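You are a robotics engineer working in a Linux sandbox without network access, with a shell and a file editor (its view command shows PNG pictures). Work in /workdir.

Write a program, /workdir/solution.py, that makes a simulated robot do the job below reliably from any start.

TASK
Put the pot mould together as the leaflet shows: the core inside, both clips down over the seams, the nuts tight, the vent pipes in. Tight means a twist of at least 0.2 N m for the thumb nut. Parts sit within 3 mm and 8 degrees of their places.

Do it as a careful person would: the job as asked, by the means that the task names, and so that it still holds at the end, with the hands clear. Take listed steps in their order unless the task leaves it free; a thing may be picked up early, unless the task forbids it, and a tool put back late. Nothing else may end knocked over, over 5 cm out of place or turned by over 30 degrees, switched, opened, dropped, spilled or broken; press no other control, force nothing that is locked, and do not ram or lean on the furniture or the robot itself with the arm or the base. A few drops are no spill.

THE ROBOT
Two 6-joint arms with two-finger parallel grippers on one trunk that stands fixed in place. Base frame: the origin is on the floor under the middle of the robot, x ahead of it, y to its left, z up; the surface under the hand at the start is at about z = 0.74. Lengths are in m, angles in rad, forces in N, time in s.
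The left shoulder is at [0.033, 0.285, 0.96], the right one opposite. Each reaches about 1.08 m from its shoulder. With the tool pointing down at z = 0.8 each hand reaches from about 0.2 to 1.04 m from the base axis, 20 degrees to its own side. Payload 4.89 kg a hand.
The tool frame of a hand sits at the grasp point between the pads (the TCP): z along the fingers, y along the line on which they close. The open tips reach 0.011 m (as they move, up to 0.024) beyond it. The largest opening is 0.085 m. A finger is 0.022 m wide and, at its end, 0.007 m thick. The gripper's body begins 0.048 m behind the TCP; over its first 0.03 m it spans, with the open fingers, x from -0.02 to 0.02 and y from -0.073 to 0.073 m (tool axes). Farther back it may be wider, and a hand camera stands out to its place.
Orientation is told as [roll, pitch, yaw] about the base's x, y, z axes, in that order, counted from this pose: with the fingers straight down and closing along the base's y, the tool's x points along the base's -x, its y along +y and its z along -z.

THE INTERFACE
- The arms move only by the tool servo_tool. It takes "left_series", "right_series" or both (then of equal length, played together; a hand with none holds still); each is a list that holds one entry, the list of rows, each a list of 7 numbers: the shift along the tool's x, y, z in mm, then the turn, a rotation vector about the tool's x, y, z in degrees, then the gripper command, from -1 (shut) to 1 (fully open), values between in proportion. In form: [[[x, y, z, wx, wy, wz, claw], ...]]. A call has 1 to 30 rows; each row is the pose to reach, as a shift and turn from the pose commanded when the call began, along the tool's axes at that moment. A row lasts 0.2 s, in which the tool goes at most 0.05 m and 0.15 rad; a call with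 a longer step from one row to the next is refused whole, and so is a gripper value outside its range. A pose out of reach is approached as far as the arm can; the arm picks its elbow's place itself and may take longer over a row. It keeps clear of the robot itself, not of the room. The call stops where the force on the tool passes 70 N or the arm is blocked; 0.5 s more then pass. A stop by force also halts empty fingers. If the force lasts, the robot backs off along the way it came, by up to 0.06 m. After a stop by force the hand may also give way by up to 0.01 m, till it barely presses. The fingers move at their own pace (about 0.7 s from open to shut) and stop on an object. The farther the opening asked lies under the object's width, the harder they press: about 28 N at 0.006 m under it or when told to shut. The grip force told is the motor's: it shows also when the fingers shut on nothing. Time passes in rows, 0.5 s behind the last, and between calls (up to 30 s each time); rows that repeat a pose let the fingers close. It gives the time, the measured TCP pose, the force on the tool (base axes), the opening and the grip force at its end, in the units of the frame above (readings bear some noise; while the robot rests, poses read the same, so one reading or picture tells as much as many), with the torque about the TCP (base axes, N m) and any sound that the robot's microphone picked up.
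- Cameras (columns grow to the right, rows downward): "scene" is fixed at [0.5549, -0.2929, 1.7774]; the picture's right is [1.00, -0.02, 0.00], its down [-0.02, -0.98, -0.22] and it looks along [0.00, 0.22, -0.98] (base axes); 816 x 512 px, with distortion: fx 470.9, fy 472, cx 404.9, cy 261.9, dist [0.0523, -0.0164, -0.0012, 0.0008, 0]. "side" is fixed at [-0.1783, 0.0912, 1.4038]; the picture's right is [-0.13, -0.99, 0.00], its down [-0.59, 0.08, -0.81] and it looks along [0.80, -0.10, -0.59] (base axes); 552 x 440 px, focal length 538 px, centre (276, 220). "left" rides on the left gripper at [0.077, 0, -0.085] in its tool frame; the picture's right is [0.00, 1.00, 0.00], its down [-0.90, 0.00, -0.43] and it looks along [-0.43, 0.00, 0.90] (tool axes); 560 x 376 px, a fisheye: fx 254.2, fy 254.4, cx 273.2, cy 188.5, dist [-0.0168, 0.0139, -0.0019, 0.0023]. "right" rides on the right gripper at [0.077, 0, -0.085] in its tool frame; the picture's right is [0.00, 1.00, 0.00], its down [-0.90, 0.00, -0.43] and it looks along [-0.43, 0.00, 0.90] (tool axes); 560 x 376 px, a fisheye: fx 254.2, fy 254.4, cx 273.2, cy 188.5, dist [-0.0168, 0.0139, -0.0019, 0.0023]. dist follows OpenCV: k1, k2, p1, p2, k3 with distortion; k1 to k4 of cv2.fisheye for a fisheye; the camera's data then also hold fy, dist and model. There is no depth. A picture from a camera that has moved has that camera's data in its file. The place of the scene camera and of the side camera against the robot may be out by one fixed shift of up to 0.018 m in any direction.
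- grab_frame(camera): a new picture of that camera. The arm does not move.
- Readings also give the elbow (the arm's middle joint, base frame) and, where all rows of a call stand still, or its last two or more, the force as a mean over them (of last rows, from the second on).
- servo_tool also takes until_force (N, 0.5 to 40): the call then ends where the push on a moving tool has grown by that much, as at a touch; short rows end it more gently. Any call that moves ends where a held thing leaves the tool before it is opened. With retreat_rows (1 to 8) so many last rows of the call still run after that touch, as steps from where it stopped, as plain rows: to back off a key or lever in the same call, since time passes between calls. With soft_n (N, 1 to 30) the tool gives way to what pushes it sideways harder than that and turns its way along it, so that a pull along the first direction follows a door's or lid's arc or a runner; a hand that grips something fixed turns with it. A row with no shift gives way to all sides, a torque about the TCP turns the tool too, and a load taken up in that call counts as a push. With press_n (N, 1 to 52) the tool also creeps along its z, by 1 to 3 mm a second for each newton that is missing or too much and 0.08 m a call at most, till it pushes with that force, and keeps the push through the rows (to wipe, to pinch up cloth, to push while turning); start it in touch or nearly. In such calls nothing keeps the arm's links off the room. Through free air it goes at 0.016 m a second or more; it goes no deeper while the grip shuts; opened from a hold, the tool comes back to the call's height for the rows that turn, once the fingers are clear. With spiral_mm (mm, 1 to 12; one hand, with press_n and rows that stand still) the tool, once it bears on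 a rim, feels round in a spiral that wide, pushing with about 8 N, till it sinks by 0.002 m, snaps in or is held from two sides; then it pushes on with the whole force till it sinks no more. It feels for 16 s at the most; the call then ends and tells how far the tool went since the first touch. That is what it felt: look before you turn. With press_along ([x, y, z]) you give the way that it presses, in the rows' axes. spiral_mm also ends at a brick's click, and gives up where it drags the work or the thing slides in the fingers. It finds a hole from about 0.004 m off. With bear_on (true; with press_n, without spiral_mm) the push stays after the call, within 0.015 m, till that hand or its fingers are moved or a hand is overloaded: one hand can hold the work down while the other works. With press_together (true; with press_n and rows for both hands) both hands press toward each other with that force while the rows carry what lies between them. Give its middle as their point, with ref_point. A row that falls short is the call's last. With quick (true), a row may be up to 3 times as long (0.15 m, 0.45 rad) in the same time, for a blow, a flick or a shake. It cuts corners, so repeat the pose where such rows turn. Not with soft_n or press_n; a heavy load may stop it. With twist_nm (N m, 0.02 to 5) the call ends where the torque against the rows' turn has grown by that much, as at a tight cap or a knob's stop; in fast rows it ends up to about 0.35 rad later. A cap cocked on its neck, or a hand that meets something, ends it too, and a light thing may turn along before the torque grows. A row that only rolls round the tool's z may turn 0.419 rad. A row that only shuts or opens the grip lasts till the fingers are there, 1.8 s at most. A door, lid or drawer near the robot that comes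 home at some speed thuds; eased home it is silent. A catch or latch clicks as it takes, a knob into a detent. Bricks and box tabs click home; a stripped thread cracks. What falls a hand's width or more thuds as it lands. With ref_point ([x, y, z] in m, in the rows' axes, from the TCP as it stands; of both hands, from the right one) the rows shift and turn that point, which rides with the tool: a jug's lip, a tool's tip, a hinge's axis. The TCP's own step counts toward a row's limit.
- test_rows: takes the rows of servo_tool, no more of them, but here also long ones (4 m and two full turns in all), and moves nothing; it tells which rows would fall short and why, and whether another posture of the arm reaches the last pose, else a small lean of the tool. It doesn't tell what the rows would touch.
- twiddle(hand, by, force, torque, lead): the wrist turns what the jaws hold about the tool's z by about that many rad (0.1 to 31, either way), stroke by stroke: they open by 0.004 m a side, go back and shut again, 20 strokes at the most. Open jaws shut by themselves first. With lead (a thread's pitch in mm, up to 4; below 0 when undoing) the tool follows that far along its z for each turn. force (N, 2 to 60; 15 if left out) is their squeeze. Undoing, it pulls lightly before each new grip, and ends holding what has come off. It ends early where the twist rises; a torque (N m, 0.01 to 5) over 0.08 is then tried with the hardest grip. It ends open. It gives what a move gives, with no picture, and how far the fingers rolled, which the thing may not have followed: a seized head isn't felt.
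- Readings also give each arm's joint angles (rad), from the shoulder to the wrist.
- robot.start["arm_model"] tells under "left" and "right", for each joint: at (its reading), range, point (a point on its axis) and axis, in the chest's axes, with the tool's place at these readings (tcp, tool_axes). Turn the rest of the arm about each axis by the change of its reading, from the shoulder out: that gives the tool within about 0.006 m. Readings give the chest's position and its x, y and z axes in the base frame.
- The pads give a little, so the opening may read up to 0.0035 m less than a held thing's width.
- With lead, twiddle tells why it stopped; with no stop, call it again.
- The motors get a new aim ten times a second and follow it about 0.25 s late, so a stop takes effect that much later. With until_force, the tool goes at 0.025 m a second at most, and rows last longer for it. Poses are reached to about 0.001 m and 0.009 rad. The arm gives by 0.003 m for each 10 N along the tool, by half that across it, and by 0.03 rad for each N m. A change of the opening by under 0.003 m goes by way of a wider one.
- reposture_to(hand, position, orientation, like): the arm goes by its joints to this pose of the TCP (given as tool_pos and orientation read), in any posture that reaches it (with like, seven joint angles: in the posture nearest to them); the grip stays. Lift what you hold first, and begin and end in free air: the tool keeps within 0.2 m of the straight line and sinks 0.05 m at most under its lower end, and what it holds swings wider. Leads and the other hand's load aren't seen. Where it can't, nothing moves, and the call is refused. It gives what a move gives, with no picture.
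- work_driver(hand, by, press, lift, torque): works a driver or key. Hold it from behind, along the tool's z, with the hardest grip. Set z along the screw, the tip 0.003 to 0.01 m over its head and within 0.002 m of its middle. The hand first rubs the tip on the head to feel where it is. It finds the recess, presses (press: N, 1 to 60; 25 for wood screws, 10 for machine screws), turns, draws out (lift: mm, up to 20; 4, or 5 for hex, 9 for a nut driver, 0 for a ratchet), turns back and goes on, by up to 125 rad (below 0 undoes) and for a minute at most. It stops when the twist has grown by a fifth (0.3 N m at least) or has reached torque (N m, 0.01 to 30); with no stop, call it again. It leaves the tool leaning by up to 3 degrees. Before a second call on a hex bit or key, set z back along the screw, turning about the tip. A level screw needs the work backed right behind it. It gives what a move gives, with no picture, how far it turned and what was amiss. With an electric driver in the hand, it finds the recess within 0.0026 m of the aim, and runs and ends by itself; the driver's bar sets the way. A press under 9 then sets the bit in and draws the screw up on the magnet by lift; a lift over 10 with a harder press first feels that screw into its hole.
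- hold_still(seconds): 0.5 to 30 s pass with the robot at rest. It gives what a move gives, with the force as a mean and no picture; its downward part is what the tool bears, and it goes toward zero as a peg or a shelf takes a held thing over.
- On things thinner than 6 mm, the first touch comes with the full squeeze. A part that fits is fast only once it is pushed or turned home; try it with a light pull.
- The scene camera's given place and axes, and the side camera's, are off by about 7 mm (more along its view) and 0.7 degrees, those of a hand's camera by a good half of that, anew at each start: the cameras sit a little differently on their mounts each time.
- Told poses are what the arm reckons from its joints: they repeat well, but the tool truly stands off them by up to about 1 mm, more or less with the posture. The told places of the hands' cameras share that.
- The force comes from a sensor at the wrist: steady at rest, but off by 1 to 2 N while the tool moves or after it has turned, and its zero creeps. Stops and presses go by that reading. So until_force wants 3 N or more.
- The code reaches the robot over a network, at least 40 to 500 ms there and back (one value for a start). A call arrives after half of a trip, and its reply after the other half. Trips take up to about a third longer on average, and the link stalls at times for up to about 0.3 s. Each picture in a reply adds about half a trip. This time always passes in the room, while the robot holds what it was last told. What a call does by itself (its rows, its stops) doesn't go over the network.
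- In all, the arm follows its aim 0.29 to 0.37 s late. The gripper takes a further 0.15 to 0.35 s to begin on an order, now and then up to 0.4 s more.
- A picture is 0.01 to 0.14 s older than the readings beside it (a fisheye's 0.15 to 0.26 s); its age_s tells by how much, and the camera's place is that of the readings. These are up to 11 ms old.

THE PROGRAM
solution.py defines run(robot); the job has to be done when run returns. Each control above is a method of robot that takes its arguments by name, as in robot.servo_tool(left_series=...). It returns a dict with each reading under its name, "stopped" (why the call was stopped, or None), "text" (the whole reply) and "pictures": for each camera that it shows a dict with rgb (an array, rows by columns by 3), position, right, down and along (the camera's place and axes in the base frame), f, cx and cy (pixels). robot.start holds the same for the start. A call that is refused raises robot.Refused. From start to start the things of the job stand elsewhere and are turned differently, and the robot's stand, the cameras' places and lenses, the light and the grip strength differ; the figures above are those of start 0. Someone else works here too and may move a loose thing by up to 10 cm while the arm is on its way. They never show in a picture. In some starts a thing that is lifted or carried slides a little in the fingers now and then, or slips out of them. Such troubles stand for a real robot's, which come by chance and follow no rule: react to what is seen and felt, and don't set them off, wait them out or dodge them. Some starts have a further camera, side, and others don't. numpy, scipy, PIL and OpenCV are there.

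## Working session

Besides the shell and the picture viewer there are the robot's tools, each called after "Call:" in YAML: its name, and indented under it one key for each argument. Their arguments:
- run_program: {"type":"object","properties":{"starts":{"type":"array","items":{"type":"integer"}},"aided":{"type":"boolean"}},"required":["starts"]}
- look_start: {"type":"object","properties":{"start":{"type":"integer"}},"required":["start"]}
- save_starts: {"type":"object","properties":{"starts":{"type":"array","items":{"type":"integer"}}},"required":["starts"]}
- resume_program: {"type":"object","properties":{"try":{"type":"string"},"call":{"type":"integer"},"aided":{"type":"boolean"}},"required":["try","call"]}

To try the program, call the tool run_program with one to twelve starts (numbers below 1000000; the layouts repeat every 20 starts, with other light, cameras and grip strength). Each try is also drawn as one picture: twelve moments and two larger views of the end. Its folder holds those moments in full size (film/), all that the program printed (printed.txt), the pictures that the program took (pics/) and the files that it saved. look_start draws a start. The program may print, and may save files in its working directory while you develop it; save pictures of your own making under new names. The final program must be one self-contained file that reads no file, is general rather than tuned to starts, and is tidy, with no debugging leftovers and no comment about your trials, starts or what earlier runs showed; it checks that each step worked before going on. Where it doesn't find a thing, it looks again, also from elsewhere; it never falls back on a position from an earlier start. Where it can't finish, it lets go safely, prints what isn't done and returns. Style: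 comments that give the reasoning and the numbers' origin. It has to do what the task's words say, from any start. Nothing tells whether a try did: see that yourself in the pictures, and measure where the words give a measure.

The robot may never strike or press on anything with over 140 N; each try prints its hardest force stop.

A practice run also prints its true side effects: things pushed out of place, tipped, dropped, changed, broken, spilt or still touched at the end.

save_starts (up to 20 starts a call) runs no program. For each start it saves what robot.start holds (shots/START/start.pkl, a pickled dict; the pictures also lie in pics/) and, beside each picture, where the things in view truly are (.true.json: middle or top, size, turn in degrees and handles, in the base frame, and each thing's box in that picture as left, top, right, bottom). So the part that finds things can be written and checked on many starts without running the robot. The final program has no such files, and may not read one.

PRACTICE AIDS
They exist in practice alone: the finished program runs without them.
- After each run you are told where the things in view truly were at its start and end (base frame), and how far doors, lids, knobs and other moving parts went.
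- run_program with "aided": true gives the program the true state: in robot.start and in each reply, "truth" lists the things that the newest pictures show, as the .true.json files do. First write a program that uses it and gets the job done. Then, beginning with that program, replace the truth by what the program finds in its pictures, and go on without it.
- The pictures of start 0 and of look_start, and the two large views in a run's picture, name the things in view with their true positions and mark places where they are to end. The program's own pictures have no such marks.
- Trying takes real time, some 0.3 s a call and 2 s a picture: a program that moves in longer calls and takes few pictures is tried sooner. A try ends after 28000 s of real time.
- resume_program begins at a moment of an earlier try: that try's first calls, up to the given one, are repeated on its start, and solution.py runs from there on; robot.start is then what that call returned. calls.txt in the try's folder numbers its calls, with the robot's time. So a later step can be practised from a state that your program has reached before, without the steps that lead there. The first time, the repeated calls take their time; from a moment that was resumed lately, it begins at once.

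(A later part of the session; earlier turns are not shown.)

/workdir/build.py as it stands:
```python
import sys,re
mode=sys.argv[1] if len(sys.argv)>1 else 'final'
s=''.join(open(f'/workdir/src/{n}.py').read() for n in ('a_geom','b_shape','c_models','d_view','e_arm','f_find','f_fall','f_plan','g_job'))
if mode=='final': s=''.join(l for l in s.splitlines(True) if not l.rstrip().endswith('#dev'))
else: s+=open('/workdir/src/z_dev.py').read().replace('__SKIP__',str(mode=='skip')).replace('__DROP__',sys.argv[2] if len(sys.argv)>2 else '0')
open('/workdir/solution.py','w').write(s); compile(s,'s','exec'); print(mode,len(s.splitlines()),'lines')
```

```bash
cd /workdir && cat src/f_plan.py
```

```text
# ---------------------------------------------------------------- what stands where, and how to move it

OPEN = 14  # mm by which the fingers open beyond a part's width
LEAN = 1.06  # rad; a hand that leans farther brings its wrist down to the table
HOPELESS = 15  # a strain from which on the hand would hit something
THREAD = 6.7  # mm that a nut stands over its seat when it rests on the start of the thread
SEATED = 2.6, 0.13  # mm and rad; a little within the task's 3 mm and 8 degrees
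SEAM = 45  # mm over its seat from which on a clip has hold of the seam: 50, less the lead-in


class Move:
    """One way to move a part, to a seat (in the base's frame) or else to a rest on the table.

    grip: the tool in the part's frame. width: what the fingers then span. start: the part's pose.
    """

    def __init__(self, arm, grip, width, start, seat=None, rest=None):
        self.arm, self.grip, self.width, self.start, self.seat, self.rest = arm, grip, width, start, seat, rest


class Bench:
    """What is known to stand on the table."""

    def __init__(self):
        self.base = None
        self.fitted = []  # (kind, pose in the base's frame)
        self.loose = []  # things seen lying about: leads for the search, and obstacles
        self.homes = []  # places where parts were laid out

    def mould(self):
        return [(BASE, self.base)] + [(kind.shape, self.base @ pose) for kind, pose in self.fitted]

    def bodies(self):
        return self.mould() + [thing.body() for thing in self.loose]

    def obstacles(self):
        return np.vstack([carry(pose, shape.outside) for shape, pose in self.bodies()])

    def top_near(self, place, within):
        points = self.obstacles()
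        return points[np.linalg.norm(points[:, :2] - place[:2], axis=1) < within, 2].max(initial=TABLE)

    def behind(self, places):
        """How far places may be behind the base, toward the leaflet; the table may be turned by 0.8 rad."""
        return ((places[..., :2] - self.base[:2, 3]) @ arc(1, -0.8, 0.8).T).max(-1)

    def in_front(self, place, limit):
        """The place, drawn back till it is no more than so far behind the base."""
        spot = place[:2]
        for way in arc(1, -0.8, 0.8):
            spot = spot - way * max(0, (spot - self.base[:2, 3]) @ way - limit)
        return spot

    def rests(self, part):
        """Whether the table or something known is right under the part."""
        foot = carry(part.pose, part.kind.shape.corners)[:, 2].min()
        return foot < self.top_near(part.middle(), part.kind.shape.radius) + 8

    def missing(self, kind):
        return kind.count - sum(other is kind for other, _ in self.fitted)

    def free_seats(self, kind):
        taken = [pose for other, pose in self.fitted if other is kind]
        return [seat for seat in (kind.seat, turn(z=math.pi) @ kind.seat)
                if not any(kind.same(seat, pose, 10, math.pi) for pose in taken)]

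    def seat_of(self, part):
        """The free seat that the part is in, if any. A nut may be anywhere on its stud, a clip on its seam."""
        kind, pose = part.kind, inv(self.base) @ part.pose
        way = {NUT: THREAD, CLIP: SEAM}.get(kind.shape, 0)
        rise, limits = shift(z=np.clip(pose[2, 3] - kind.seat[2, 3], 0, way)), (6, 0.3) if way else SEATED
        return next((seat for seat in self.free_seats(kind) if kind.same(pose, rise @ seat, *limits)), None)

    def spot(self, view, kind, near, within):
        """Loose standing things of one kind in a picture. A pipe, seen end-on, is found by way of its rack."""
        things = sightings(view, PIPE_RACK if kind.shape is PIPE else kind, near, within)
        if kind.shape is PIPE:
            racks = [(locate(view, [rack.body()], (3, 3, 0.1), (5, 3, 2, 1.5))[0], rack.score) for rack in things[:2]]
            things = [Thing(kind, [pose @ hole], score) for pose, score in racks for hole in RACK_HOLES
                      if not view.fisheye or colour_share([view], kind, pose @ hole, [(RACK, pose)]) > 0.4]
        return [thing for thing in things if (np.abs(carry(inv(self.base), thing.middle())[:2]) > BASE.high[:2]).any()]

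    def note(self, view):
        """Brings the list of loose things up to date. The work area reaches 520 mm from the base."""
        for kind in filter(self.missing, (*STEPS, PIPE_RACK)):
            things = self.spot(view, kind, place_of(self.base), 520)
            # A shadow on the table can pass for the pale rack, but scores under 0.6.
            things = [thing for thing in things if thing.score > 0.6 or kind.shape not in (RACK, PIPE)]
            for thing in things:
                self.forget(kind, thing.middle(), 40)
            self.loose += things

    def forget(self, kind, place, within):
        self.loose = [thing for thing in self.loose if thing.kind is not kind or norm(thing.middle() - place) > within]

    def route(self, arm, target, hold):
        """Poses that bring the held part over its target.

        The way is low and leads round the mould, so that a slip is a short fall onto bare table.
        It swings out neither toward the leaflet nor toward the table's near edge.
        """
        def cells(points):
            return tuple(np.moveaxis(np.clip((points[..., :2] + (0, 800)) // 4, 0, 399).astype(int), -1, 0))

        points, relief = self.obstacles(), np.full((400, 400), TABLE)
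        np.maximum.at(relief, cells(points), points[:, 2])
        # Things are taken as 20 mm wider all round.
        relief = ndimage.maximum_filter(relief, footprint=np.hypot(*np.indices((11, 11)) - 5) < 5.5)
        hand, load = points_in(hand_boxes(arm.width()), 4), carry(hold.pose, hold.part.kind.shape.outside[::3])
        line = np.array([arm.aim] + arm.line(arm.aim, target, 12))
        a, b, t = line[0, :2, 3], line[-1, :2, 3], np.linspace(0, 1, len(line))[:, None]
        routes = []
        for via in [(a + b) / 2, *ring(min(220, norm(a - b)), b)[::3]]:
            path = line.copy()
            path[:, :2, 3] = (1 - t) ** 2 * a + 2 * t * (1 - t) * via + t ** 2 * b
            if (self.behind(path[:, :2, 3]).max() > max(self.behind(a), self.behind(b), 60) + 10
                    or path[:, 0, 3].min() < min(a[0], b[0], 380) - 10):
                continue
            loads, hands = (np.array([carry(pose, points) for pose in path]) for points in (load, hand))
            # The part is to pass even if it has slid down to the finger tips.
            rise = np.maximum((relief[cells(loads)] - loads[..., 2]).max(1) + hold.slack + 4,
                              (relief[cells(hands)] - hands[..., 2]).max(1) + 10)
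            heights = ndimage.maximum_filter1d(path[:, 2, 3] + rise, 3)
            heights = np.minimum(np.maximum.accumulate(heights), np.maximum.accumulate(heights[::-1])[::-1])
            falls = loads[..., 2].min(1) + heights - path[:, 2, 3] - TABLE
            risks = 30 + falls + 2 * (relief[cells(loads.mean(1))] - TABLE)
            routes.append((np.linalg.norm(np.diff(path[:, :2, 3], axis=0), axis=1) @ risks[1:],
                           [at_height(pose, z) for pose, z in zip(path, heights)]))
        routes = [path for _, path in ranked(routes)]
        return next((path for path in routes if arm.reaches(*path[::-(len(path) // 7 + 1)][::-1])), routes[0])

    def strain(self, arm, tool, width, points):
        """How bad a pose is: too near other things, past the joints' range, camera or wrist toward the leaflet."""
        room, lean, awkward = room_for(tool, width + OPEN, points), tilt_of(tool @ DOWN), 0
        if lean > 0.4:
            housings = arm.housings(tool)
            room = min(room, cdist(housings, points).min() - 70, housings[:, 2].min() - TABLE - 90)
            # Far out the arm can only lean the hand toward itself, and close in only away from itself.
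            awkward = (max(0, self.behind(housings[0]) - max(150, self.behind(place_of(tool)))) / 10
                       + abs(norm(housings[0, :2] - arm.root) - 550) / 80)
        beyond = abs(arm.wrist(tool)) > WRIST - 0.8 * lean or arm.overreach(tool @ shift(z=-60)) > 0
        return (2 * max(0, 5 - room) + 30 * beyond + 0.6 * abs(wrap(yaw_of(tool @ DOWN))) + awkward)

    def next_strain(self, arm, kind, rest, points):
        """The strain of taking a part again from this rest: from above, or if it lies, leaning toward its top."""
        tools = []
        for pose in (rest @ alike for alike in kind.alike):
            if tilt_of(pose) < 0.1:
                tools += [pose @ spin @ kind.grip @ turn(z=flip) for spin in kind.spins(4) for flip in (0, math.pi)]
            elif tilt_of(rest) > 0.1:
                top = turn(z=math.atan2(pose[1, 2], pose[0, 2]))
                tools.append(shift(*carry(pose, kind.shape.middle)) @ top @ turn(y=0.8) @ DOWN @ shift(z=-20))
        return min(HOPELESS, *(self.strain(arm, tool, kind.width, points) for tool in tools))

    def fittings(self, arms, part):
        """Moves that take a standing part straight to a seat, best first. The first arm is preferred."""
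        kind, points, moves = part.kind, self.obstacles(), []
        starts = [part.pose @ spin for spin in kind.spins(24)]
        seats = [seat @ spin for seat in self.free_seats(kind) for spin in kind.spins(24)]
        for arm, grip in itertools.product(arms, (kind.grip, kind.grip @ turn(z=math.pi))):
            first, start = ranked((self.strain(arm, start @ grip, kind.width, points), start) for start in starts)[0]
            second, seat = ranked((self.strain(arm, self.base @ seat @ grip, kind.width, points)
                                   + norm(carry(self.base @ seat, kind.shape.middle) - part.middle()) / 60, seat)
                                  for seat in seats)[0]
            stretch = max(0, norm(part.pose[:2, 3] - arm.root) - 650) / 40
            if first < HOPELESS or not part.studied:
                moves.append((first + second + stretch + 3 * (arm is not arms[0]),
                              Move(arm, grip, kind.width, start, seat)))
        print("   plan", sorted(round(m[0], 1) for m in moves))  #dev
        return [move for _, move in ranked(moves)]

    def rescues(self, arm, part):
        """Moves that take a fallen part by any pinch and set it down upright, or else as near to that as can be.

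        A pipe does not stand by itself, so upright it goes straight into a vent.
        """
        kind, shape, points = part.kind, part.kind.shape, self.obstacles()
        feet = np.array([-alike[2, :3] for alike in kind.alike])
        for down in sorted(unit(np.vstack([feet, kind.downs])), key=lambda down: -(feet @ down).max()):
            if shape is PIPE and down[2] < -0.9:
                seats = [seat @ spin for seat in self.free_seats(kind) for spin in kind.spins(24)]
                ends = [(0, self.base @ seat, seat) for seat in seats]
            else:
                lying = aligning(down, -Z)
                lying = shift(*-carry(lying, shape.middle)[:2], TABLE + (shape.corners @ down).max()) @ lying
                rests = [shift(*place) @ turn(z=yaw) @ lying
                         for place in self.clearings(arm, part, points) for yaw in np.arange(0, math.tau, 0.4)]
                ends = [(self.next_strain(arm, kind, rest, points), rest, None) for rest in rests
                        if cdist(carry(rest, shape.outside[::9]), points[::3]).min() > 15]
            pinches = self.pinches(arm, part, points, down)
            # Neighbours in the list differ little, so past the best few only some are worth a test.
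            for grip, width in pinches[:6] + pinches[6::len(pinches) // 12 + 1]:
                options = ranked((later + strain, Move(arm, grip, width, part.pose, seat, pose))
                                 for later, pose, seat in ends
                                 if (strain := self.strain(arm, pose @ grip, width, points)) < HOPELESS)
                yield from (move for _, move in options[:6:2])

    def pinches(self, arm, part, points, down):
        """Grips (with their widths) that take the part as it lies and can set it down on this side, best first."""
        kind, shape, found = part.kind, part.kind.shape, []
        floor = max(TABLE, carry(part.pose, shape.corners)[:, 2].min())
        sole = math.inf if shape is PIPE and down[2] < -0.9 else (shape.corners @ down).max()
        points = points[np.linalg.norm(points - part.middle(), axis=1) < 330]
        for (middle, line, width), spin, angle in itertools.product(
                kind.pinches, kind.spins(12), np.radians(np.arange(0, 360, 7.5))):
            pinch = spin @ shift(*middle) @ aligning(Y, line) @ turn(y=angle)
            leans = np.arccos(np.clip([-part.pose[2, :3] @ pinch[:3, 2], down @ pinch[:3, 2]], -1, 1))
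            for flip in (turn(), turn(z=math.pi)) if leans.max() < LEAN else ():
                options = []
                # The pinch may lie nearer to the pads' edge or tip, where it holds less well.
                for across, depth in itertools.product((0, 4, -4, 8, -8), (16, 10, 6, 3)):
                    grip = pinch @ flip @ shift(across, 0, depth - tip_reach(width))
                    hand = carry(grip, points_in(hand_boxes(width)))
                    room = min(carry(part.pose, hand)[:, 2].min() - floor, sole - (hand @ down).max())
                    if room > 1 and all(room_for(grip, width + gap, shape.outside) > 0 for gap in (7, OPEN)):
                        options.append((abs(across) / 3 + 12 / depth + max(0, 3 - room), grip))
                options = ranked((cost + strain, grip) for cost, grip in ranked(options)[:6]
                                 if (strain := self.strain(arm, part.pose @ grip, width, points)) < HOPELESS)
                # A pinch far from the part's middle lets its weight turn it.
                found += [(cost + 3 * leans @ leans + norm(middle - shape.middle) / 15, (grip, width))
                          for cost, grip in options[:1]]
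        return [option for _, option in ranked(found)]

    def table_map(self):
        """A function for how far a place is inside the area between things that stand, which is sure to be table."""
        marks = [thing.middle()[:2] for thing in self.loose if thing.score > 0.8]
        hull = cv2.convexHull(np.float32([*carry(self.base, BASE.corners)[:, :2], *self.homes, *marks]))
        return lambda place: cv2.pointPolygonTest(hull, (float(place[0]), float(place[1])), True)

    def clearings(self, arm, part, points):
        """The three best places to set a part down."""
        here, inland, scored, best = part.middle()[:2], self.table_map(), [], []
        grid = self.base[:2, 3] + list(itertools.product(range(-400, 400, 20), repeat=2))
        for place in [here, *self.homes, *(place for place in grid if inland(place) > 0 and self.behind(place) < 100)]:
            room = np.linalg.norm(points[::3, :2] - place, axis=1).min() - part.kind.shape.radius
            stretch = max(0, abs(norm(place - arm.root) - 550) - 130)
            scored.append((0.05 * norm(place - here) + 0.3 * stretch - min(room, 70) + 50 * (room < 10), place))
        for _, place in ranked(scored):
            if len(best) < 3 and all(norm(place - other) > 50 for other in best):
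                best.append(place)
        return best

    def drags(self, arm, part):
        """Pairs of poses, best first: the shut finger tips on top of a part, and 45 mm on toward the open."""
        body, points, inland = carry(part.pose, part.kind.shape.outside), self.obstacles(), self.table_map()
        top = body[body[:, 2] > body[:, 2].max() - 2]
        spot = top[np.linalg.norm(top - top.mean(0), axis=1).argmin()]
        walls, options = points[points[:, 2] > body[:, 2].min() + 3][::3], []
        for way in ring(45)[::2]:
            if inland(spot[:2] + way) < min(inland(spot) + 20, 0):
                continue
            room = sum(cdist(body[::9] + (*way * f, 0), walls).min(initial=30) for f in (0.15, 0.3, 0.6, 1))
            for yaw in np.arange(0, math.tau, 0.4):
                tool = upright(*spot[:2], spot[2] + tip_reach(0), yaw)
                strain = max(self.strain(arm, shift(*way * f) @ tool, -OPEN, points) for f in (0, 0.5, 1))
                if strain < HOPELESS:
                    options.append((strain - room + self.behind(spot[:2] + way) / 10, (tool, shift(*way) @ tool)))
        return [poses for _, poses in ranked(options)]
```

```bash
cd /workdir && sed -n 1,290p src/g_job.py
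```

```text
# ---------------------------------------------------------------- the job

HIGH = TABLE + 300  # TCP height at which the hand passes over the leaflet, which is 265 mm tall
TIGHT = 0.35  # N m; the task asks for 0.2, and the wrist's reading is off by up to 0.1
PITCH = 1.25  # mm, of an M8 thread: the studs are 8 mm thick


def meet(views, things):
    """Where the rays to one thing in two pictures cross, and by how much they miss each other."""
    eyes = [place_of(view.pose) for view in views]
    rays = [unit(thing.middle() - eye) for thing, eye in zip(things, eyes)]
    lengths = np.linalg.lstsq(np.c_[rays[0], -rays[1]], eyes[1] - eyes[0], rcond=None)[0]
    first, second = (eye + ray * length for eye, ray, length in zip(eyes, rays, lengths))
    return (first + second) / 2, norm(first - second)


class Job:
    def __init__(self, robot):
        self.robot, self.bench = robot, Bench()
        self.arms = [Arm(robot, "left"), Arm(robot, "right")]
        self.arm = None  # the one at work; the other is parked
        self.hold = None  # the part in its fingers
        self.astray = None  # where the part being worked on was last known, once it may lie anyhow
        self.upset = None  # the kind of part that last gave trouble
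        self.tried = []  # poses of the tool from which it has been taken, or was to be

    # ------------------------------------------------------------ getting about

    def rise_and_go(self, *targets):
        self.arm.go(self.arm.level(self.arm.aim, HIGH - 60), *targets)

    def use(self, arm):
        """Parks the arm at work beside the table, and goes on with this one."""
        if self.arm not in (None, arm):
            self.arm.go(self.arm.level(self.arm.aim, HIGH), upright(280, self.arm.side * 600, HIGH, 0))
        self.arm = arm

    def use_for(self, place):
        """Changes arms if this place is far off, or across the trunk."""
        arm = self.arm
        if arm is None or norm(place[:2] - arm.root) > 720 or place[1] * arm.side < 150 - 0.7 * place[0]:
            self.use(min(self.arms, key=lambda other: norm(place[:2] - other.root)))
        self.arm.claw = 1.0

    def look_down(self, place):
        """Two pictures from over the leaflet's height, 80 mm apart, keeping off the wall behind the table."""
        spot, views = self.bench.in_front(place - (50, 0, 0), 200), []
        self.use_for(spot)
        for aside in np.array([40, -40]) * math.copysign(1, self.arm.aim[1, 3] - spot[1]):
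            self.rise_and_go(upright(max(spot[0], 260), spot[1] + aside, HIGH, 0))
            views.append(self.arm.look())
        _, match, count = locate(views[1], self.bench.mould(), (2, 2, 0.02))
        print("   high base", round(match, 2), count)  #dev
        if match < 0.3 and count > 600:
            self.find_base()
        self.bench.note(views[1])
        return views

    def look_round(self, place, height):
        """Four pictures of a place, from all sides. Close to its shoulder the arm can only look from higher up."""
        self.use_for(place)
        arm, views = self.arm, []
        height = max(height, self.bench.top_near(place, 170) + 45)
        for yaw in (2.2, 0.7, -0.7, -2.2):
            poses = [upright(*place[:2], height + more, arm.heading(place) + yaw) @ shift(40) for more in (0, 60, 120)]
            way = [] if views else [arm.level(arm.aim, max(height, HIGH - 60)), arm.level(poses[0], HIGH - 60)]
            arm.go(*way, next((pose for pose in poses if arm.reaches(*way, pose)), poses[0]))
            views.append(arm.look())
            LOG("round", "core", views[-1], self.bench.base)  #dev
        # A part that lies on the mould spoils the match, but by far less than a mould that has moved.
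        if norm(place[:2] - self.bench.base[:2, 3]) < 150 and self.follow_base(views[1]) < 0.2:
            self.find_base()
        return views

    # ------------------------------------------------------------ the base and the cameras

    def overview(self):
        """Looks through the fixed camera with both arms out of its way."""
        self.use(None)
        view = View(self.robot.grab_frame(camera="scene")["pictures"]["scene"])
        if self.bench.base is None:
            self.bench.base = self.base_in(view)
        if self.bench.base is not None:
            self.bench.note(view)

    def base_in(self, view):
        """The base's pose if this picture shows most of it. Other things' outlines score up to 0.97."""
        before, fitted, found = self.bench.base, self.bench.fitted, []
        for score, guess in base_sightings(view):
            # Being where it was seen before speaks for a candidate.
            score += 0.3 * (before is not None and close(guess, before, 60, math.inf))
            # What is on the base may differ between its two ends.
            for pose in (guess, guess @ turn(z=math.pi))[:2 if fitted else 1]:
                bodies = [(BASE, pose)] + [(kind.shape, pose @ seat) for kind, seat in fitted]
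                pose, match, count = locate(view, bodies, (4, 4, 0.04), (4, 3, 2, 1.5, 1.5))
                found.append(((score + match) * (count > 450), pose))
        score, pose = ranked(found)[-1]
        return pose if score > 0.98 else None

    def find_base(self):
        """Looks for the base from on high: first where it was, then all over the work area."""
        spots = [(x, y) for x in (560, 380) for y in (0, 170, -170)]
        for x, y in spots if self.bench.base is None else [self.bench.base[:2, 3]] + spots:
            self.rise_and_go(upright(x - 30, y, HIGH, 0))
            pose = self.base_in(self.arm.look())
            if pose is not None:
                self.bench.base = pose
                return
        raise Trouble("the mould's base is not to be seen")

    def follow_base(self, view):
        """Measures the base anew in a close picture, as it shifts a little, and tells how well it matches."""
        pose, match, count = locate(view, self.bench.mould(), (2, 2, 0.02), (6, 4, 3, 2, 1.5, 1.5))
        print("   base", (place_of(pose) - place_of(self.bench.base))[:2], round(match, 2), count)  #dev
        match *= count > 100
        if match > 0.4:
            self.bench.base = pose
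        return match

    def calibrate(self):
        """Finds how the hand's camera sits on its mount, from four views round the base."""
        self.find_base()
        arm, base, middle, views, poses = self.arm, self.bench.base, place_of(self.bench.base), [], []
        for yaw, height, back in ((0.6, 220, -20), (1.9, 130, 10), (-0.6, 120, 0), (-1.9, 160, 10)):
            arm.go(upright(*middle[:2], TABLE + height, arm.heading(middle) + yaw) @ shift(-back))
            views.append(arm.look())
            poses.append(locate(views[-1], [(BASE, base)], (8, 8, 0.05), (14, 12, 10, 7, 5, 3, 2))[0])
        points = BASE.corners[::7]

        def misses(x):
            return np.concatenate([x[:6] / (0.8, 0.8, 0.8, 0.0012, 0.0012, 0.0012)] + [
                (view.lens(carry(inv(view.told @ nudge(x[:6])) @ flat(base, x[6:]), points))
                 - view.pixels(carry(pose, points))).ravel() for view, pose in zip(views, poses)])

        # The four separate fits give a first guess; then all edges are fitted at once.
        x = least_squares(misses, np.zeros(9), x_scale=(1, 1, 1, 0.01, 0.01, 0.01, 1, 1, 0.01)).x
        mount, base = nudge(x[:6]), flat(base, x[6:])
        x, match, _ = fit(
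            lambda x: [(view, view.told @ mount @ nudge(x[:6]), [(BASE, flat(base, x[6:]))]) for view in views],
            (3, 3, 4, 0.006, 0.006, 0.006, 2, 2, 0.02), (6, 5, 4, 3, 2, 2, 1.5, 1.5))
        print("cal", arm.name, place_of(mount @ nudge(x[:6])), turn_of(mount @ nudge(x[:6])) * 1000, round(match, 2))  #dev
        if match < 0.55:
            raise Trouble(f"the {arm.name} camera's pictures of the base do not agree")
        arm.mount, self.bench.base = mount @ nudge(x[:6]), flat(base, x[6:])

    def prepare(self, arm):
        """Readies an arm's camera. If that fails, the base was not where it seemed, and is looked for afresh."""
        self.use(arm)
        for _ in range(4):
            try:
                return self.calibrate()
            except Trouble as trouble:
                print(f"Trying again: {trouble}.")
                self.bench.base = None
        raise Trouble(f"the {arm.name} camera could not be set up")

    # ------------------------------------------------------------ finding a part

    def leads(self, kind):
        """Places worth a look: where one was seen, where the fixed camera now sees one, then all over."""
        def known():
            while things := [thing for thing in self.bench.loose if thing.kind is kind]:
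                best = max(things, key=lambda thing: thing.score)
                self.bench.loose.remove(best)
                yield best.middle()

        if self.astray is not None:
            yield self.astray
        yield from itertools.islice(known(), 2)
        self.overview()
        yield from itertools.islice(known(), 2)
        for x, y in ((0, 0), (-200, 0), (-150, 280), (-150, -280), (100, 280), (100, -280)):
            yield place_of(self.bench.base) + (x, y, 0)

    def find(self, kind):
        """A part that is still to be fitted. One that went astray comes first, as it may lie in the way."""
        if self.astray is not None:
            self.bench.forget(kind, self.astray, 25)
            if part := self.fallen(kind, self.astray, TABLE + 200):
                return part
        for lead in self.leads(kind):
            if part := self.standing(kind, self.look_down(lead), lead):
                # From straight above a part that has landed upside down looks as if it stood.
                return self.upset is kind and self.study(kind, part.middle()) or part
            self.bench.forget(kind, lead, 300)
            x, y = self.bench.in_front(lead, 100)
            if part := self.fallen(kind, np.array([max(x, 300), y, TABLE]), HIGH):
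                return part
        raise Trouble(f"no loose {kind.name} is to be seen")

    def standing(self, kind, views, near):
        """The nearest standing part. Two pictures must agree on its height, which a drawing on the leaflet fails."""
        parts = []
        for first, second in itertools.product(*(self.bench.spot(view, kind, near, 280) for view in views)):
            point, miss = meet(views, (first, second))
            if miss < 8 and abs(point[2] - second.middle()[2]) < 22 and first.score + second.score > 1.2:
                parts.append((norm(second.middle() - near), second))
        for _, part in ranked(parts):
            self.bench.forget(kind, part.middle(), 15)
            if self.examine(part, views[1], (5, 3, 2, 1.5)) > 0.45:
                self.bench.homes.append(part.middle()[:2])
                return part
        return None

    def fallen(self, kind, near, height):
        """A part that lies anyhow, other than the known ones, as seen from round a place at this height."""
        bench, unclear = self.bench, []
        votes = Votes(kind, self.look_round(near, height), bench.bodies())
        known = [carry(pose, shape.middle) for shape, pose in bench.bodies() if shape is kind.shape]
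        for peak in votes.peaks(near, 260):
            behind = bench.behind(peak)
            if peak[0] < 180 or behind > 300 or any(norm(peak - other) < 25 for other in known):
                continue
            rough = votes.part(peak)
            # The leaflet's foot is 150 mm or more behind the base, and its black print can pass for a pipe.
            if rough and bench.rests(rough) and (rough.score > 0.7 or kind.shape is not PIPE or behind < 130):
                if part := self.study(kind, rough.middle(), rough.guesses):
                    return part
            elif peak[0] > 260 and behind < 70:  # the hand goes low on a mere hint only clear of trunk and leaflet
                unclear.append(peak)
        return next(filter(None, (self.study(kind, peak) for peak in unclear[:2])), None)

    def study(self, kind, place, guesses=()):
        """The part at this place, from close by. Its twin may lie against it, and is then noted as an obstacle."""
        bench, views = self.bench, self.look_round(place, place[2] + 120)
        part = Votes(kind, views, bench.bodies()).part(place, guesses)
        if part and bench.missing(kind) > 1:
            votes = Votes(kind, views, bench.bodies() + [part.body()])
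            bench.loose += filter(None, map(votes.part, votes.peaks(part.middle(), 2 * kind.shape.radius + 30)[:1]))
        return part

    def examine(self, part, view, reaches):
        """Fits each guess of how the part stands to the picture, and tells how well the best one matches."""
        kind, fits, screens = part.kind, [], view.screens
        view.screens = screens + [thing.body() for thing in self.bench.loose]
        for guess in part.guesses:
            pose, match, count = locate(view, [(kind.shape, guess)], (3, 3, 1e-4 if kind.is_round else 0.1), reaches)
            fits.append((-match * math.sqrt(count), (match, pose)))
        matches, part.guesses = zip(*(option for _, option in ranked(fits)))
        part.pose = part.guesses[0]
        share = colour_share([view], kind, part.pose)
        view.screens = screens
        print("   examine", part.middle(), [round(m, 2) for m in matches], round(share, 2))  #dev
        return matches[0] * (share > 0.45)

    # ------------------------------------------------------------ picking up

    def hover(self, part, tool):
        """The pose from which the hand comes along its fingers to the part, 40 mm over all that is near."""
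        top = max(self.bench.top_near(place_of(tool), 85), carry(part.pose, part.kind.shape.corners)[:, 2].max())
        return tool @ shift(z=(top + 40 - tool[2, 3]) / tool[2, 2])

    def plan(self, part):
        """The best move for a part. A fallen one may lie where only the other arm can take it."""
        bench, arms = self.bench, sorted(self.arms, key=lambda other: other is not self.arm)
        if not part.studied:
            return bench.fittings(arms, part)[0]
        if FORCE_DRAG.pop(part.kind.name, 0): arms = []  #dev
        for arm in arms:
            self.use(arm)
            moves = itertools.chain(bench.fittings([arm], part) if tilt_of(part.pose) < 0.35 else (),
                                    bench.rescues(arm, part) if bench.seat_of(part) is None else ())
            for move in moves:
                tool = move.start @ move.grip
                end = (move.rest if move.seat is None else bench.base @ move.seat) @ move.grip
                hover, lift = self.hover(part, tool), shift(z=60)
                way = arm.level(hover, HIGH - 60), hover, tool, lift @ tool, lift @ end, end, end @ shift(z=-60)
                if sum(close(tool, other, 6, 0.2) for other in self.tried) < 2 and arm.reaches(*way):
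                    print("   move", arm.name, "seat" if move.seat is not None else (place_of(move.rest), round(math.degrees(tilt_of(move.rest)))), place_of(move.grip), move.width, "leans", round(math.degrees(tilt_of(tool @ DOWN))), round(math.degrees(tilt_of(end @ DOWN))))  #dev
                    return move
        self.tried = []
        if bench.seat_of(part) is None:
            self.drag(part)
        raise Trouble(f"the {part.kind.name} lay where the fingers could not take it")

    def drag(self, part):
        """Draws a part out of a tight spot with the shut finger tips, pressing on it just enough for them to hold."""
        self.use_for(part.middle())
        arm = self.arm
        for tool, end in self.bench.drags(arm, part)[:60:3]:
            hover = self.hover(part, tool)
            if arm.reaches(arm.level(hover, HIGH - 60), hover, tool, end):
                arm.grip(0)
                self.rise_and_go(arm.level(hover, HIGH - 60), hover)
                print("   drag", place_of(tool), place_of(end) - place_of(tool))  #dev
                if arm.touch(shift(z=-6) @ tool, 3) and arm.aim[2, 3] < tool[2, 3] + 5:
                    arm.play(arm.line(arm.aim, at_height(end, arm.aim[2, 3]), 3), press_n=4)
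                    print("   dragged", place_of(arm.aim) - place_of(tool), arm.reply["stopped"], arm.read("force"))  #dev
```

```bash
cd /workdir && sed -n 290,570p src/g_job.py
```

```text
                    print("   dragged", place_of(arm.aim) - place_of(tool), arm.reply["stopped"], arm.read("force"))  #dev
                arm.go(at_height(arm.aim, hover[2, 3]))
                return

    def approach(self, part):
        """Brings the open hand over the part, makes sure that it is there, and returns the move to make."""
        for _ in range(3):
            move = self.plan(part)
            arm, hover = move.arm, self.hover(part, move.start @ move.grip)
            if arm is self.arm and close(hover, arm.aim, 15, 0.4) and not part.studied:
                break
            self.use(arm)
            arm.claw = claw_for(move.width + OPEN)
            if norm((hover - arm.aim)[:2, 3]) > 15 or part.studied:
                self.rise_and_go(arm.level(hover, HIGH - 60), hover)
            else:
                arm.go(hover)
            if part.studied:
                break
            if self.examine(part, arm.look(), (8, 5, 3, 2, 1.5, 1.5)) < 0.62:
                raise Trouble(f"the {part.kind.name} does not stand as it seemed to")
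        return move

    def pick(self, part, move):
        """Takes hold of the part and measures how it sits in the fingers."""
        arm, kind = self.arm, part.kind
        part.pose = move.start
        tool = move.start @ move.grip @ shift(y=-arm.off_centre)
        arm.go(self.hover(part, tool))
        self.tried.append(tool)
        if arm.touch(tool, 6):
            if not close(arm.aim, tool, 2.5, 0.05):
                raise Trouble(f"the fingers met something on their way to the {kind.name}")
            arm.go(shift(z=1) @ arm.aim)
        arm.grip(0)
        if abs(arm.width() - move.width) > 3.5:
            raise Trouble(f"the fingers did not close on the {kind.name}")
        view = arm.look()
        part.pose = locate(view, [part.body()], (1, 1, 0.02), (4, 3, 2, 1.5))[0]
        self.hold = Hold(view, part, arm.width())
        if not part.studied:
            arm.off_centre = carry(self.hold.pose, place_of(move.grip))[1]
        print("   held", place_of(self.hold.pose), "w", round(arm.width(), 1))  #dev
        LOG("shut", kind.name, view, self.hold.pose)  #dev

    def holding(self):
        return self.hold is not None and abs(self.arm.width() - self.hold.width) < 4

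    def travel(self, target):
        self.arm.go(*self.bench.route(self.arm, target, self.hold), step=20, halts=False)

    def let_go(self):
        """Opens the fingers and draws them back; the part is then to be looked for where they were."""
        arm, hold = self.arm, self.hold
        if hold:
            self.hold, self.astray = None, carry(arm.aim @ hold.pose, hold.part.kind.shape.middle)
        arm.grip((hold.width if hold else arm.width()) + OPEN)
        arm.go(arm.aim @ shift(z=-60), step=20)

    def set_down(self, rest):
        """Lowers the part to this pose by feel."""
        arm, tool = self.arm, rest @ inv(self.hold.pose)
        self.travel(tool)
        met = arm.touch(shift(z=-12) @ tool, 4)
        if met and self.hold.part.kind.shape is PIPE and tilt_of(rest) < 0.3 and arm.aim[2, 3] > tool[2, 3] + 3:
            arm.press(8, spiral_mm=4)  # it has missed its hole in the rack

    # ------------------------------------------------------------ fitting

    def goal(self, seat):
        """The tool's pose with the part in its seat. Pipes go by the plate, which has play on the studs."""
        if self.hold.part.kind.shape is PIPE:
            plate = next(pose for kind, pose in self.bench.fitted if kind.shape is PLATE)
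            seat = shift(*plate[:2, 3]) @ turn(z=wrap(2 * yaw_of(plate)) / 2) @ seat
        return self.bench.base @ seat @ inv(self.hold.pose)

    def sight(self, wary):
        """Measures the held part and the mould in one picture. False if the mould is not where it was."""
        kind, view = self.hold.part.kind, self.arm.look()
        if not self.holding():
            raise Trouble(f"the {kind.name} slipped out of the fingers")
        # A black pipe shows too little against dark things to be doubted for that.
        if not self.hold.follow(view) and wary and kind.shape is not PIPE:
            raise Trouble(f"the {kind.name} has shifted in the fingers")
        LOG("hover", kind.name, view, self.hold.pose)  #dev
        view.screens.append((kind.shape, view.tool @ self.hold.pose))
        return self.follow_base(view) > 0.4

    def insert(self, seat, wary):
        """Brings the part over its seat and lowers it till it stands there."""
        arm, kind = self.arm, self.hold.part.kind
        seat = shift(z=THREAD * (kind.shape is NUT)) @ seat
        depth = kind.entry - seat[2, 3]
        self.travel(self.goal(seat))
        for _ in range(4):
            if not self.sight(wary):
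                self.find_base()
                arm.go(at_height(self.goal(seat), HIGH - 60))
                self.travel(self.goal(seat))
                continue
            above = max(arm.aim[2, 3], self.goal(seat)[2, 3] + depth + 12)
            if arm.aim[2, 3] > self.goal(seat)[2, 3] + depth + 34:
                # A second look from nearer halves the error.
                arm.go(at_height(self.goal(seat), arm.aim[2, 3]))
                if arm.touch(shift(z=depth + 10) @ self.goal(seat), 6):
                    arm.go(at_height(arm.aim, above))
                    continue
                self.sight(wary)
            goal = self.goal(seat)
            arm.go(at_height(goal, max(arm.aim[2, 3], goal[2, 3] + depth + 5)))
            if self.lower(seat):
                return
            arm.go(at_height(arm.aim, above), step=10)
        raise Trouble(f"the {kind.name} does not go into its place")

    def lower(self, seat):
        """Lowers the part by feel into this seat. False if it finds no way in."""
        arm, kind = self.arm, self.hold.part.kind
        limit = SEAM if kind.shape is CLIP else 2.5

        def short():
            return arm.pose()[2, 3] - self.goal(seat)[2, 3]

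        def aside():
            return norm((arm.pose() - self.goal(seat))[:2, 3])

        arm.touch(shift(z=-3) @ self.goal(seat), 6)
        print("   down", place_of(arm.pose()) - place_of(self.goal(seat)))  #dev
        if short() > 2.5 and kind.shape is not PIPE:  # it may only have slid down in the fingers
            self.hold.follow(arm.look())
        # A half meets up to three things in turn: the stud's top, its shoulder, the other half.
        for _ in range(3):
            if short() > limit and aside() < 4:
                arm.press(10, spiral_mm=3.5)
                print("   spiral", place_of(arm.pose()) - place_of(self.goal(seat)))  #dev
        if kind.shape is CLIP and short() < limit:
            # From here on it is only pushed: it may be wedged, and a pull would lift both halves.
            arm.touch(at_height(self.goal(seat), arm.aim[2, 3] + 0.5), 8)
            arm.press(10 if short() < 2.5 else 25)
            print("   press", place_of(arm.pose()) - place_of(self.goal(seat)))  #dev
            return True
        if short() > limit or aside() > 4.5:
            return False
        if kind.shape is not NUT:
            arm.press(10)
            print("   press", place_of(arm.pose()) - place_of(self.goal(seat)))  #dev
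        if kind.shape is HALF:
            # The play on the stud is taken up: outward to leave room for the second half, which closes the seam.
            outward = (arm.aim @ self.hold.pose)[:3, 0]
            arm.touch(shift(*outward * (1.5 if self.bench.missing(kind) > 1 else -1) + 0.5 * Z) @ arm.aim, 8)
        return short() > -4

    def tighten(self, again):
        """Runs the nut down its stud till the twist at the wrist has risen to TIGHT."""
        arm = self.arm
        if SKIP_NUTS: return  #dev
        if again:  # half a turn back frees a thread that has started askew
            arm.reply = self.robot.twiddle(hand=arm.name, by=-math.pi, force=15, lead=-PITCH)
        slips = 0
        for _ in range(8):
            arm.reply = self.robot.twiddle(hand=arm.name, by=31, force=15, torque=TIGHT, lead=PITCH)
            arm.aim, why = arm.pose(), arm.reply["stopped"] or ""
            print("   twiddle", place_of(arm.aim), why, [l for l in arm.reply["text"].split("\n") if "roll" in l or "strokes:" in l])  #dev
            # Weaker fingers slip on the nut a little short of TIGHT. Twice over 0.2 N m, that will do.
            slips += any(float(twist) > 0.22 for twist in re.findall(r"about ([\d.]+) N m", why))
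            if "rose to the torque" in why or slips == 2:
                return
        raise Trouble("the nut does not get tight")

    def confirm(self, kind, seat):
        """Checks in a picture that the part has stayed in its seat."""
        bench, view = self.bench, self.arm.look()
        view.screens.append((kind.shape, bench.base @ seat))
        self.follow_base(view)
        view.screens[-1:] = bench.mould()
        if SKIP_NUTS and kind.shape is NUT: seat = shift(z=THREAD) @ seat  #dev
        x, match, _ = fit(
            lambda x: [(view, view.pose, [(kind.shape, bench.base @ seat @ nudge((*x[:3], 0, 0, x[3])))])],
            (1, 1, 0.5, 1e-4 if kind.is_round else 0.03))
        pose = seat @ nudge((*x[:2], 0, 0, 0, x[3]))
        share = colour_share([view], kind, bench.base @ pose)
        print("   after", x, round(match, 2), round(share, 2))  #dev
        LOG("after", kind.name, view, bench.base @ pose)  #dev
        if match < 0.5 or share < 0.4 or norm(x[:3]) > 3:
            raise Trouble(f"the {kind.name} does not seem to be in its place")
        bench.fitted.append((kind, pose))

    def attempt(self, kind, wary):
        """Finds a part and moves it: into its seat (True), or to where it can be taken better."""
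        part = self.find(kind)
        self.astray = part.middle()
        seat = self.bench.seat_of(part)
        if seat is not None and kind.shape is not NUT and kind.same(inv(self.bench.base) @ part.pose, seat, *SEATED):
            self.bench.fitted.append((kind, seat))
            return True
        move = self.approach(part)
        self.pick(part, move)
        if seat is None:
            # A fallen part may be caught under something; none weighs over 2 N.
            if part.studied and self.arm.touch(shift(z=15) @ self.arm.aim, 8):
                self.let_go()
                raise Trouble(f"the {kind.name} is stuck")
            if move.seat is None:
                self.set_down(move.rest)
                self.let_go()
                return False
            self.insert(move.seat, wary)
        elif kind.shape is CLIP:
            self.lower(seat)
        if kind.shape is NUT:
            self.tighten(again=seat is not None)
        self.let_go()
        self.confirm(kind, move.seat if seat is None else seat)
        return True

    def recover(self):
        """Sets a part that is still held down where it came from, opens and backs off."""
        with contextlib.suppress(Trouble):
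            if self.holding():
                self.set_down(self.hold.part.pose)
        with contextlib.suppress(Trouble):
            if self.hold or self.arm and self.arm.aim[2, 3] < HIGH - 70:
                self.let_go()

    def fit_part(self, kind, astray=None):
        self.astray, self.tried = astray, []
        for count in range(12):
            print("==", kind.name, "t", round(max(a.reply["time"] for a in self.arms)))  #dev
            try:
                if self.attempt(kind, wary=count % 3 < 2):
                    return
            except Trouble as trouble:
                print(f"Trying again: {trouble}.")
                self.recover()
            self.upset = kind
        raise Trouble(f"a {kind.name} could not be fitted")

    def check_pipes(self):
        """The pipes only stand in their holes, so they are looked at once more, and put back if need be."""
        bench = self.bench
        views = self.look_round(place_of(bench.base), TABLE + 200)
        for kind, pose in bench.fitted[-2:]:
            others = [body for body in bench.mould() if body[0] is not PIPE]
            print("   audit", round(colour_share(views, kind, bench.base @ pose, others), 2))  #dev
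            if colour_share(views, kind, bench.base @ pose, others) < 0.6:
                bench.fitted = [entry for entry in bench.fitted if entry[1] is not pose]
                self.fit_part(kind, place_of(bench.base @ pose))

    def do(self):
        for arm in self.arms:
            self.use(arm)
        self.overview()
        unseen = self.bench.base is None
        for arm in self.arms[::-1]:
            self.prepare(arm)
        if unseen:
            self.overview()
        for kind in STEPS:
            for _ in range(kind.count):
                self.fit_part(kind)
        self.check_pipes()


def run(robot):
    job = Job(robot)
    try:
        job.do()
    except (Trouble, robot.Refused) as trouble:
        missing = ", ".join(kind.name for kind in filter(job.bench.missing, STEPS))
        print(f"Stopped: {trouble}. Not done: {missing or 'the last check'}.")
    try:
        if job.hold:
            job.recover()
        job.use(None)
    except (Trouble, robot.Refused) as trouble:
        print(f"The arm could not be parked: {trouble}.")
```

```bash
cd /workdir && sed -i "s/.replace('__DROP__',sys.argv\[2\] if len(sys.argv)>2 else '0')/.replace('__DROP__',sys.argv[2] if len(sys.argv)>2 else '0').replace('__DRAG__',str(len(sys.argv)>3))/" build.py && python3 build.py skip 0.3 drag && cat t_resc4.py && cat mock2.py | head -120 && cat sm.py
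```

```text
skip 1888 lines
from t_slide import *
base,seat,pose=pickle.load(open('resc109.pkl','rb')); st=pickle.load(open('shots/9/start.pkl','rb'))
core,half,clip,plate,nut,pipe=S.STEPS
r='runs/024_start109'; P=pics(r); pr=pairs(r)
mounts={p.first.split('_')[-1]:p.mount for p in pr}
b=S.Bench(); b.base=base
def show(): print([(t.kind.name,*t.middle()[:2].round().astype(int),round(t.score,2)) for t in b.loose])
b.note(S.View(load(P[0]))); show()
hi=[f for f in P[11:32] if load(f)['position'][2]>1.11]; print(hi)
for f,k,at in zip(hi[1::2],(core,half,half),((342,-190,759),(494,168,765),(335,231,765))):
    b.note(S.View(load(f),mounts[f.split('_')[-1]])); b.forget(k,np.array(at),15); show()
    if k is core: b.fitted=[(core,core.seat)]
b.fitted=[(core,core.seat),(half,seat)]
b.homes=[np.array(h,float) for h in ((342,-190),(494,168),(335,231))]
part=S.Thing(half,[pose]); part.studied=True
arm=S.Arm(NS(start=st),'left'); print(b.clearings(arm,part,b.obstacles()), half.shape.radius)
import sys; sys.path.insert(0,'/workdir')
from mock import *
seed=int(sys.argv[1]); rng=np.random.default_rng(seed); dropped=set()
def ev(m,what):
    if what!='row': return
    h=m.held[m.a]
    if not h or id(h[0]) in dropped: return
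    b=h[0]; Bp=m.base().pose
    if np.linalg.norm((carry(b.pose,b.shape.middle)-Bp[:3,3])[:2])>90: return
    k=KIND[b.name]; downs=[d for d in k.downs if b.name!='plate' or d[2]>0]+([(0,0,1)] if b.name!='pipe' else [])
    d=S.unit(np.array(downs[rng.integers(len(downs))],float))
    for _ in range(300):
        L=S.aligning(d,-S.Z); L=shift(*-carry(L,b.shape.middle)[:2],(b.shape.corners@d).max())@L
        xy=rng.uniform(-130,130,2); z=14.3 if (abs(xy)<(80,67)).all() else 0
        P=Bp@shift(*xy,z)@turn(z=rng.uniform(0,7))@L
        if carry(P,b.shape.middle)[0]<Bp[0,3]+60 and not m.depth(b,P) and not m.depth(b,shift(z=3)@P): break
    b.pose=P; m.held[m.a]=None; dropped.add(id(b)); print('   MOCK DROP',b.name,d.round(1),xy.round(),z,carry(P,b.shape.middle))
m=Mock(seed,ev); S._run(m); m.report()
import sys,re
# compact view of dev.txt
keep=sys.argv[2].split(',') if len(sys.argv)>2 else None
out=[]
for l in open(sys.argv[1]+'/dev.txt'):
    l=re.sub(r'\s+',' ',l.strip()).replace('[ ','[').replace(' ]',']').replace(', ',',').replace('it sank and bears again,or is held from two sides','sank')
    w=l.split(' ')[0]
    if w in('pair','plan') and not keep: continue
    if keep and w not in keep and w not in('==','Trying','Stopped:'): continue
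    if w=='examine' and not keep: m=re.findall(r'\(([^)]*)\)',l); l='ex '+' '.join(','.join(x.split(',')[:3]) for x in m[:2])+' c'+l.split(' ')[-1]
    out.append(('\n' if w in('==','Trying') else '| ')+l)
print(' '.join(out))
```

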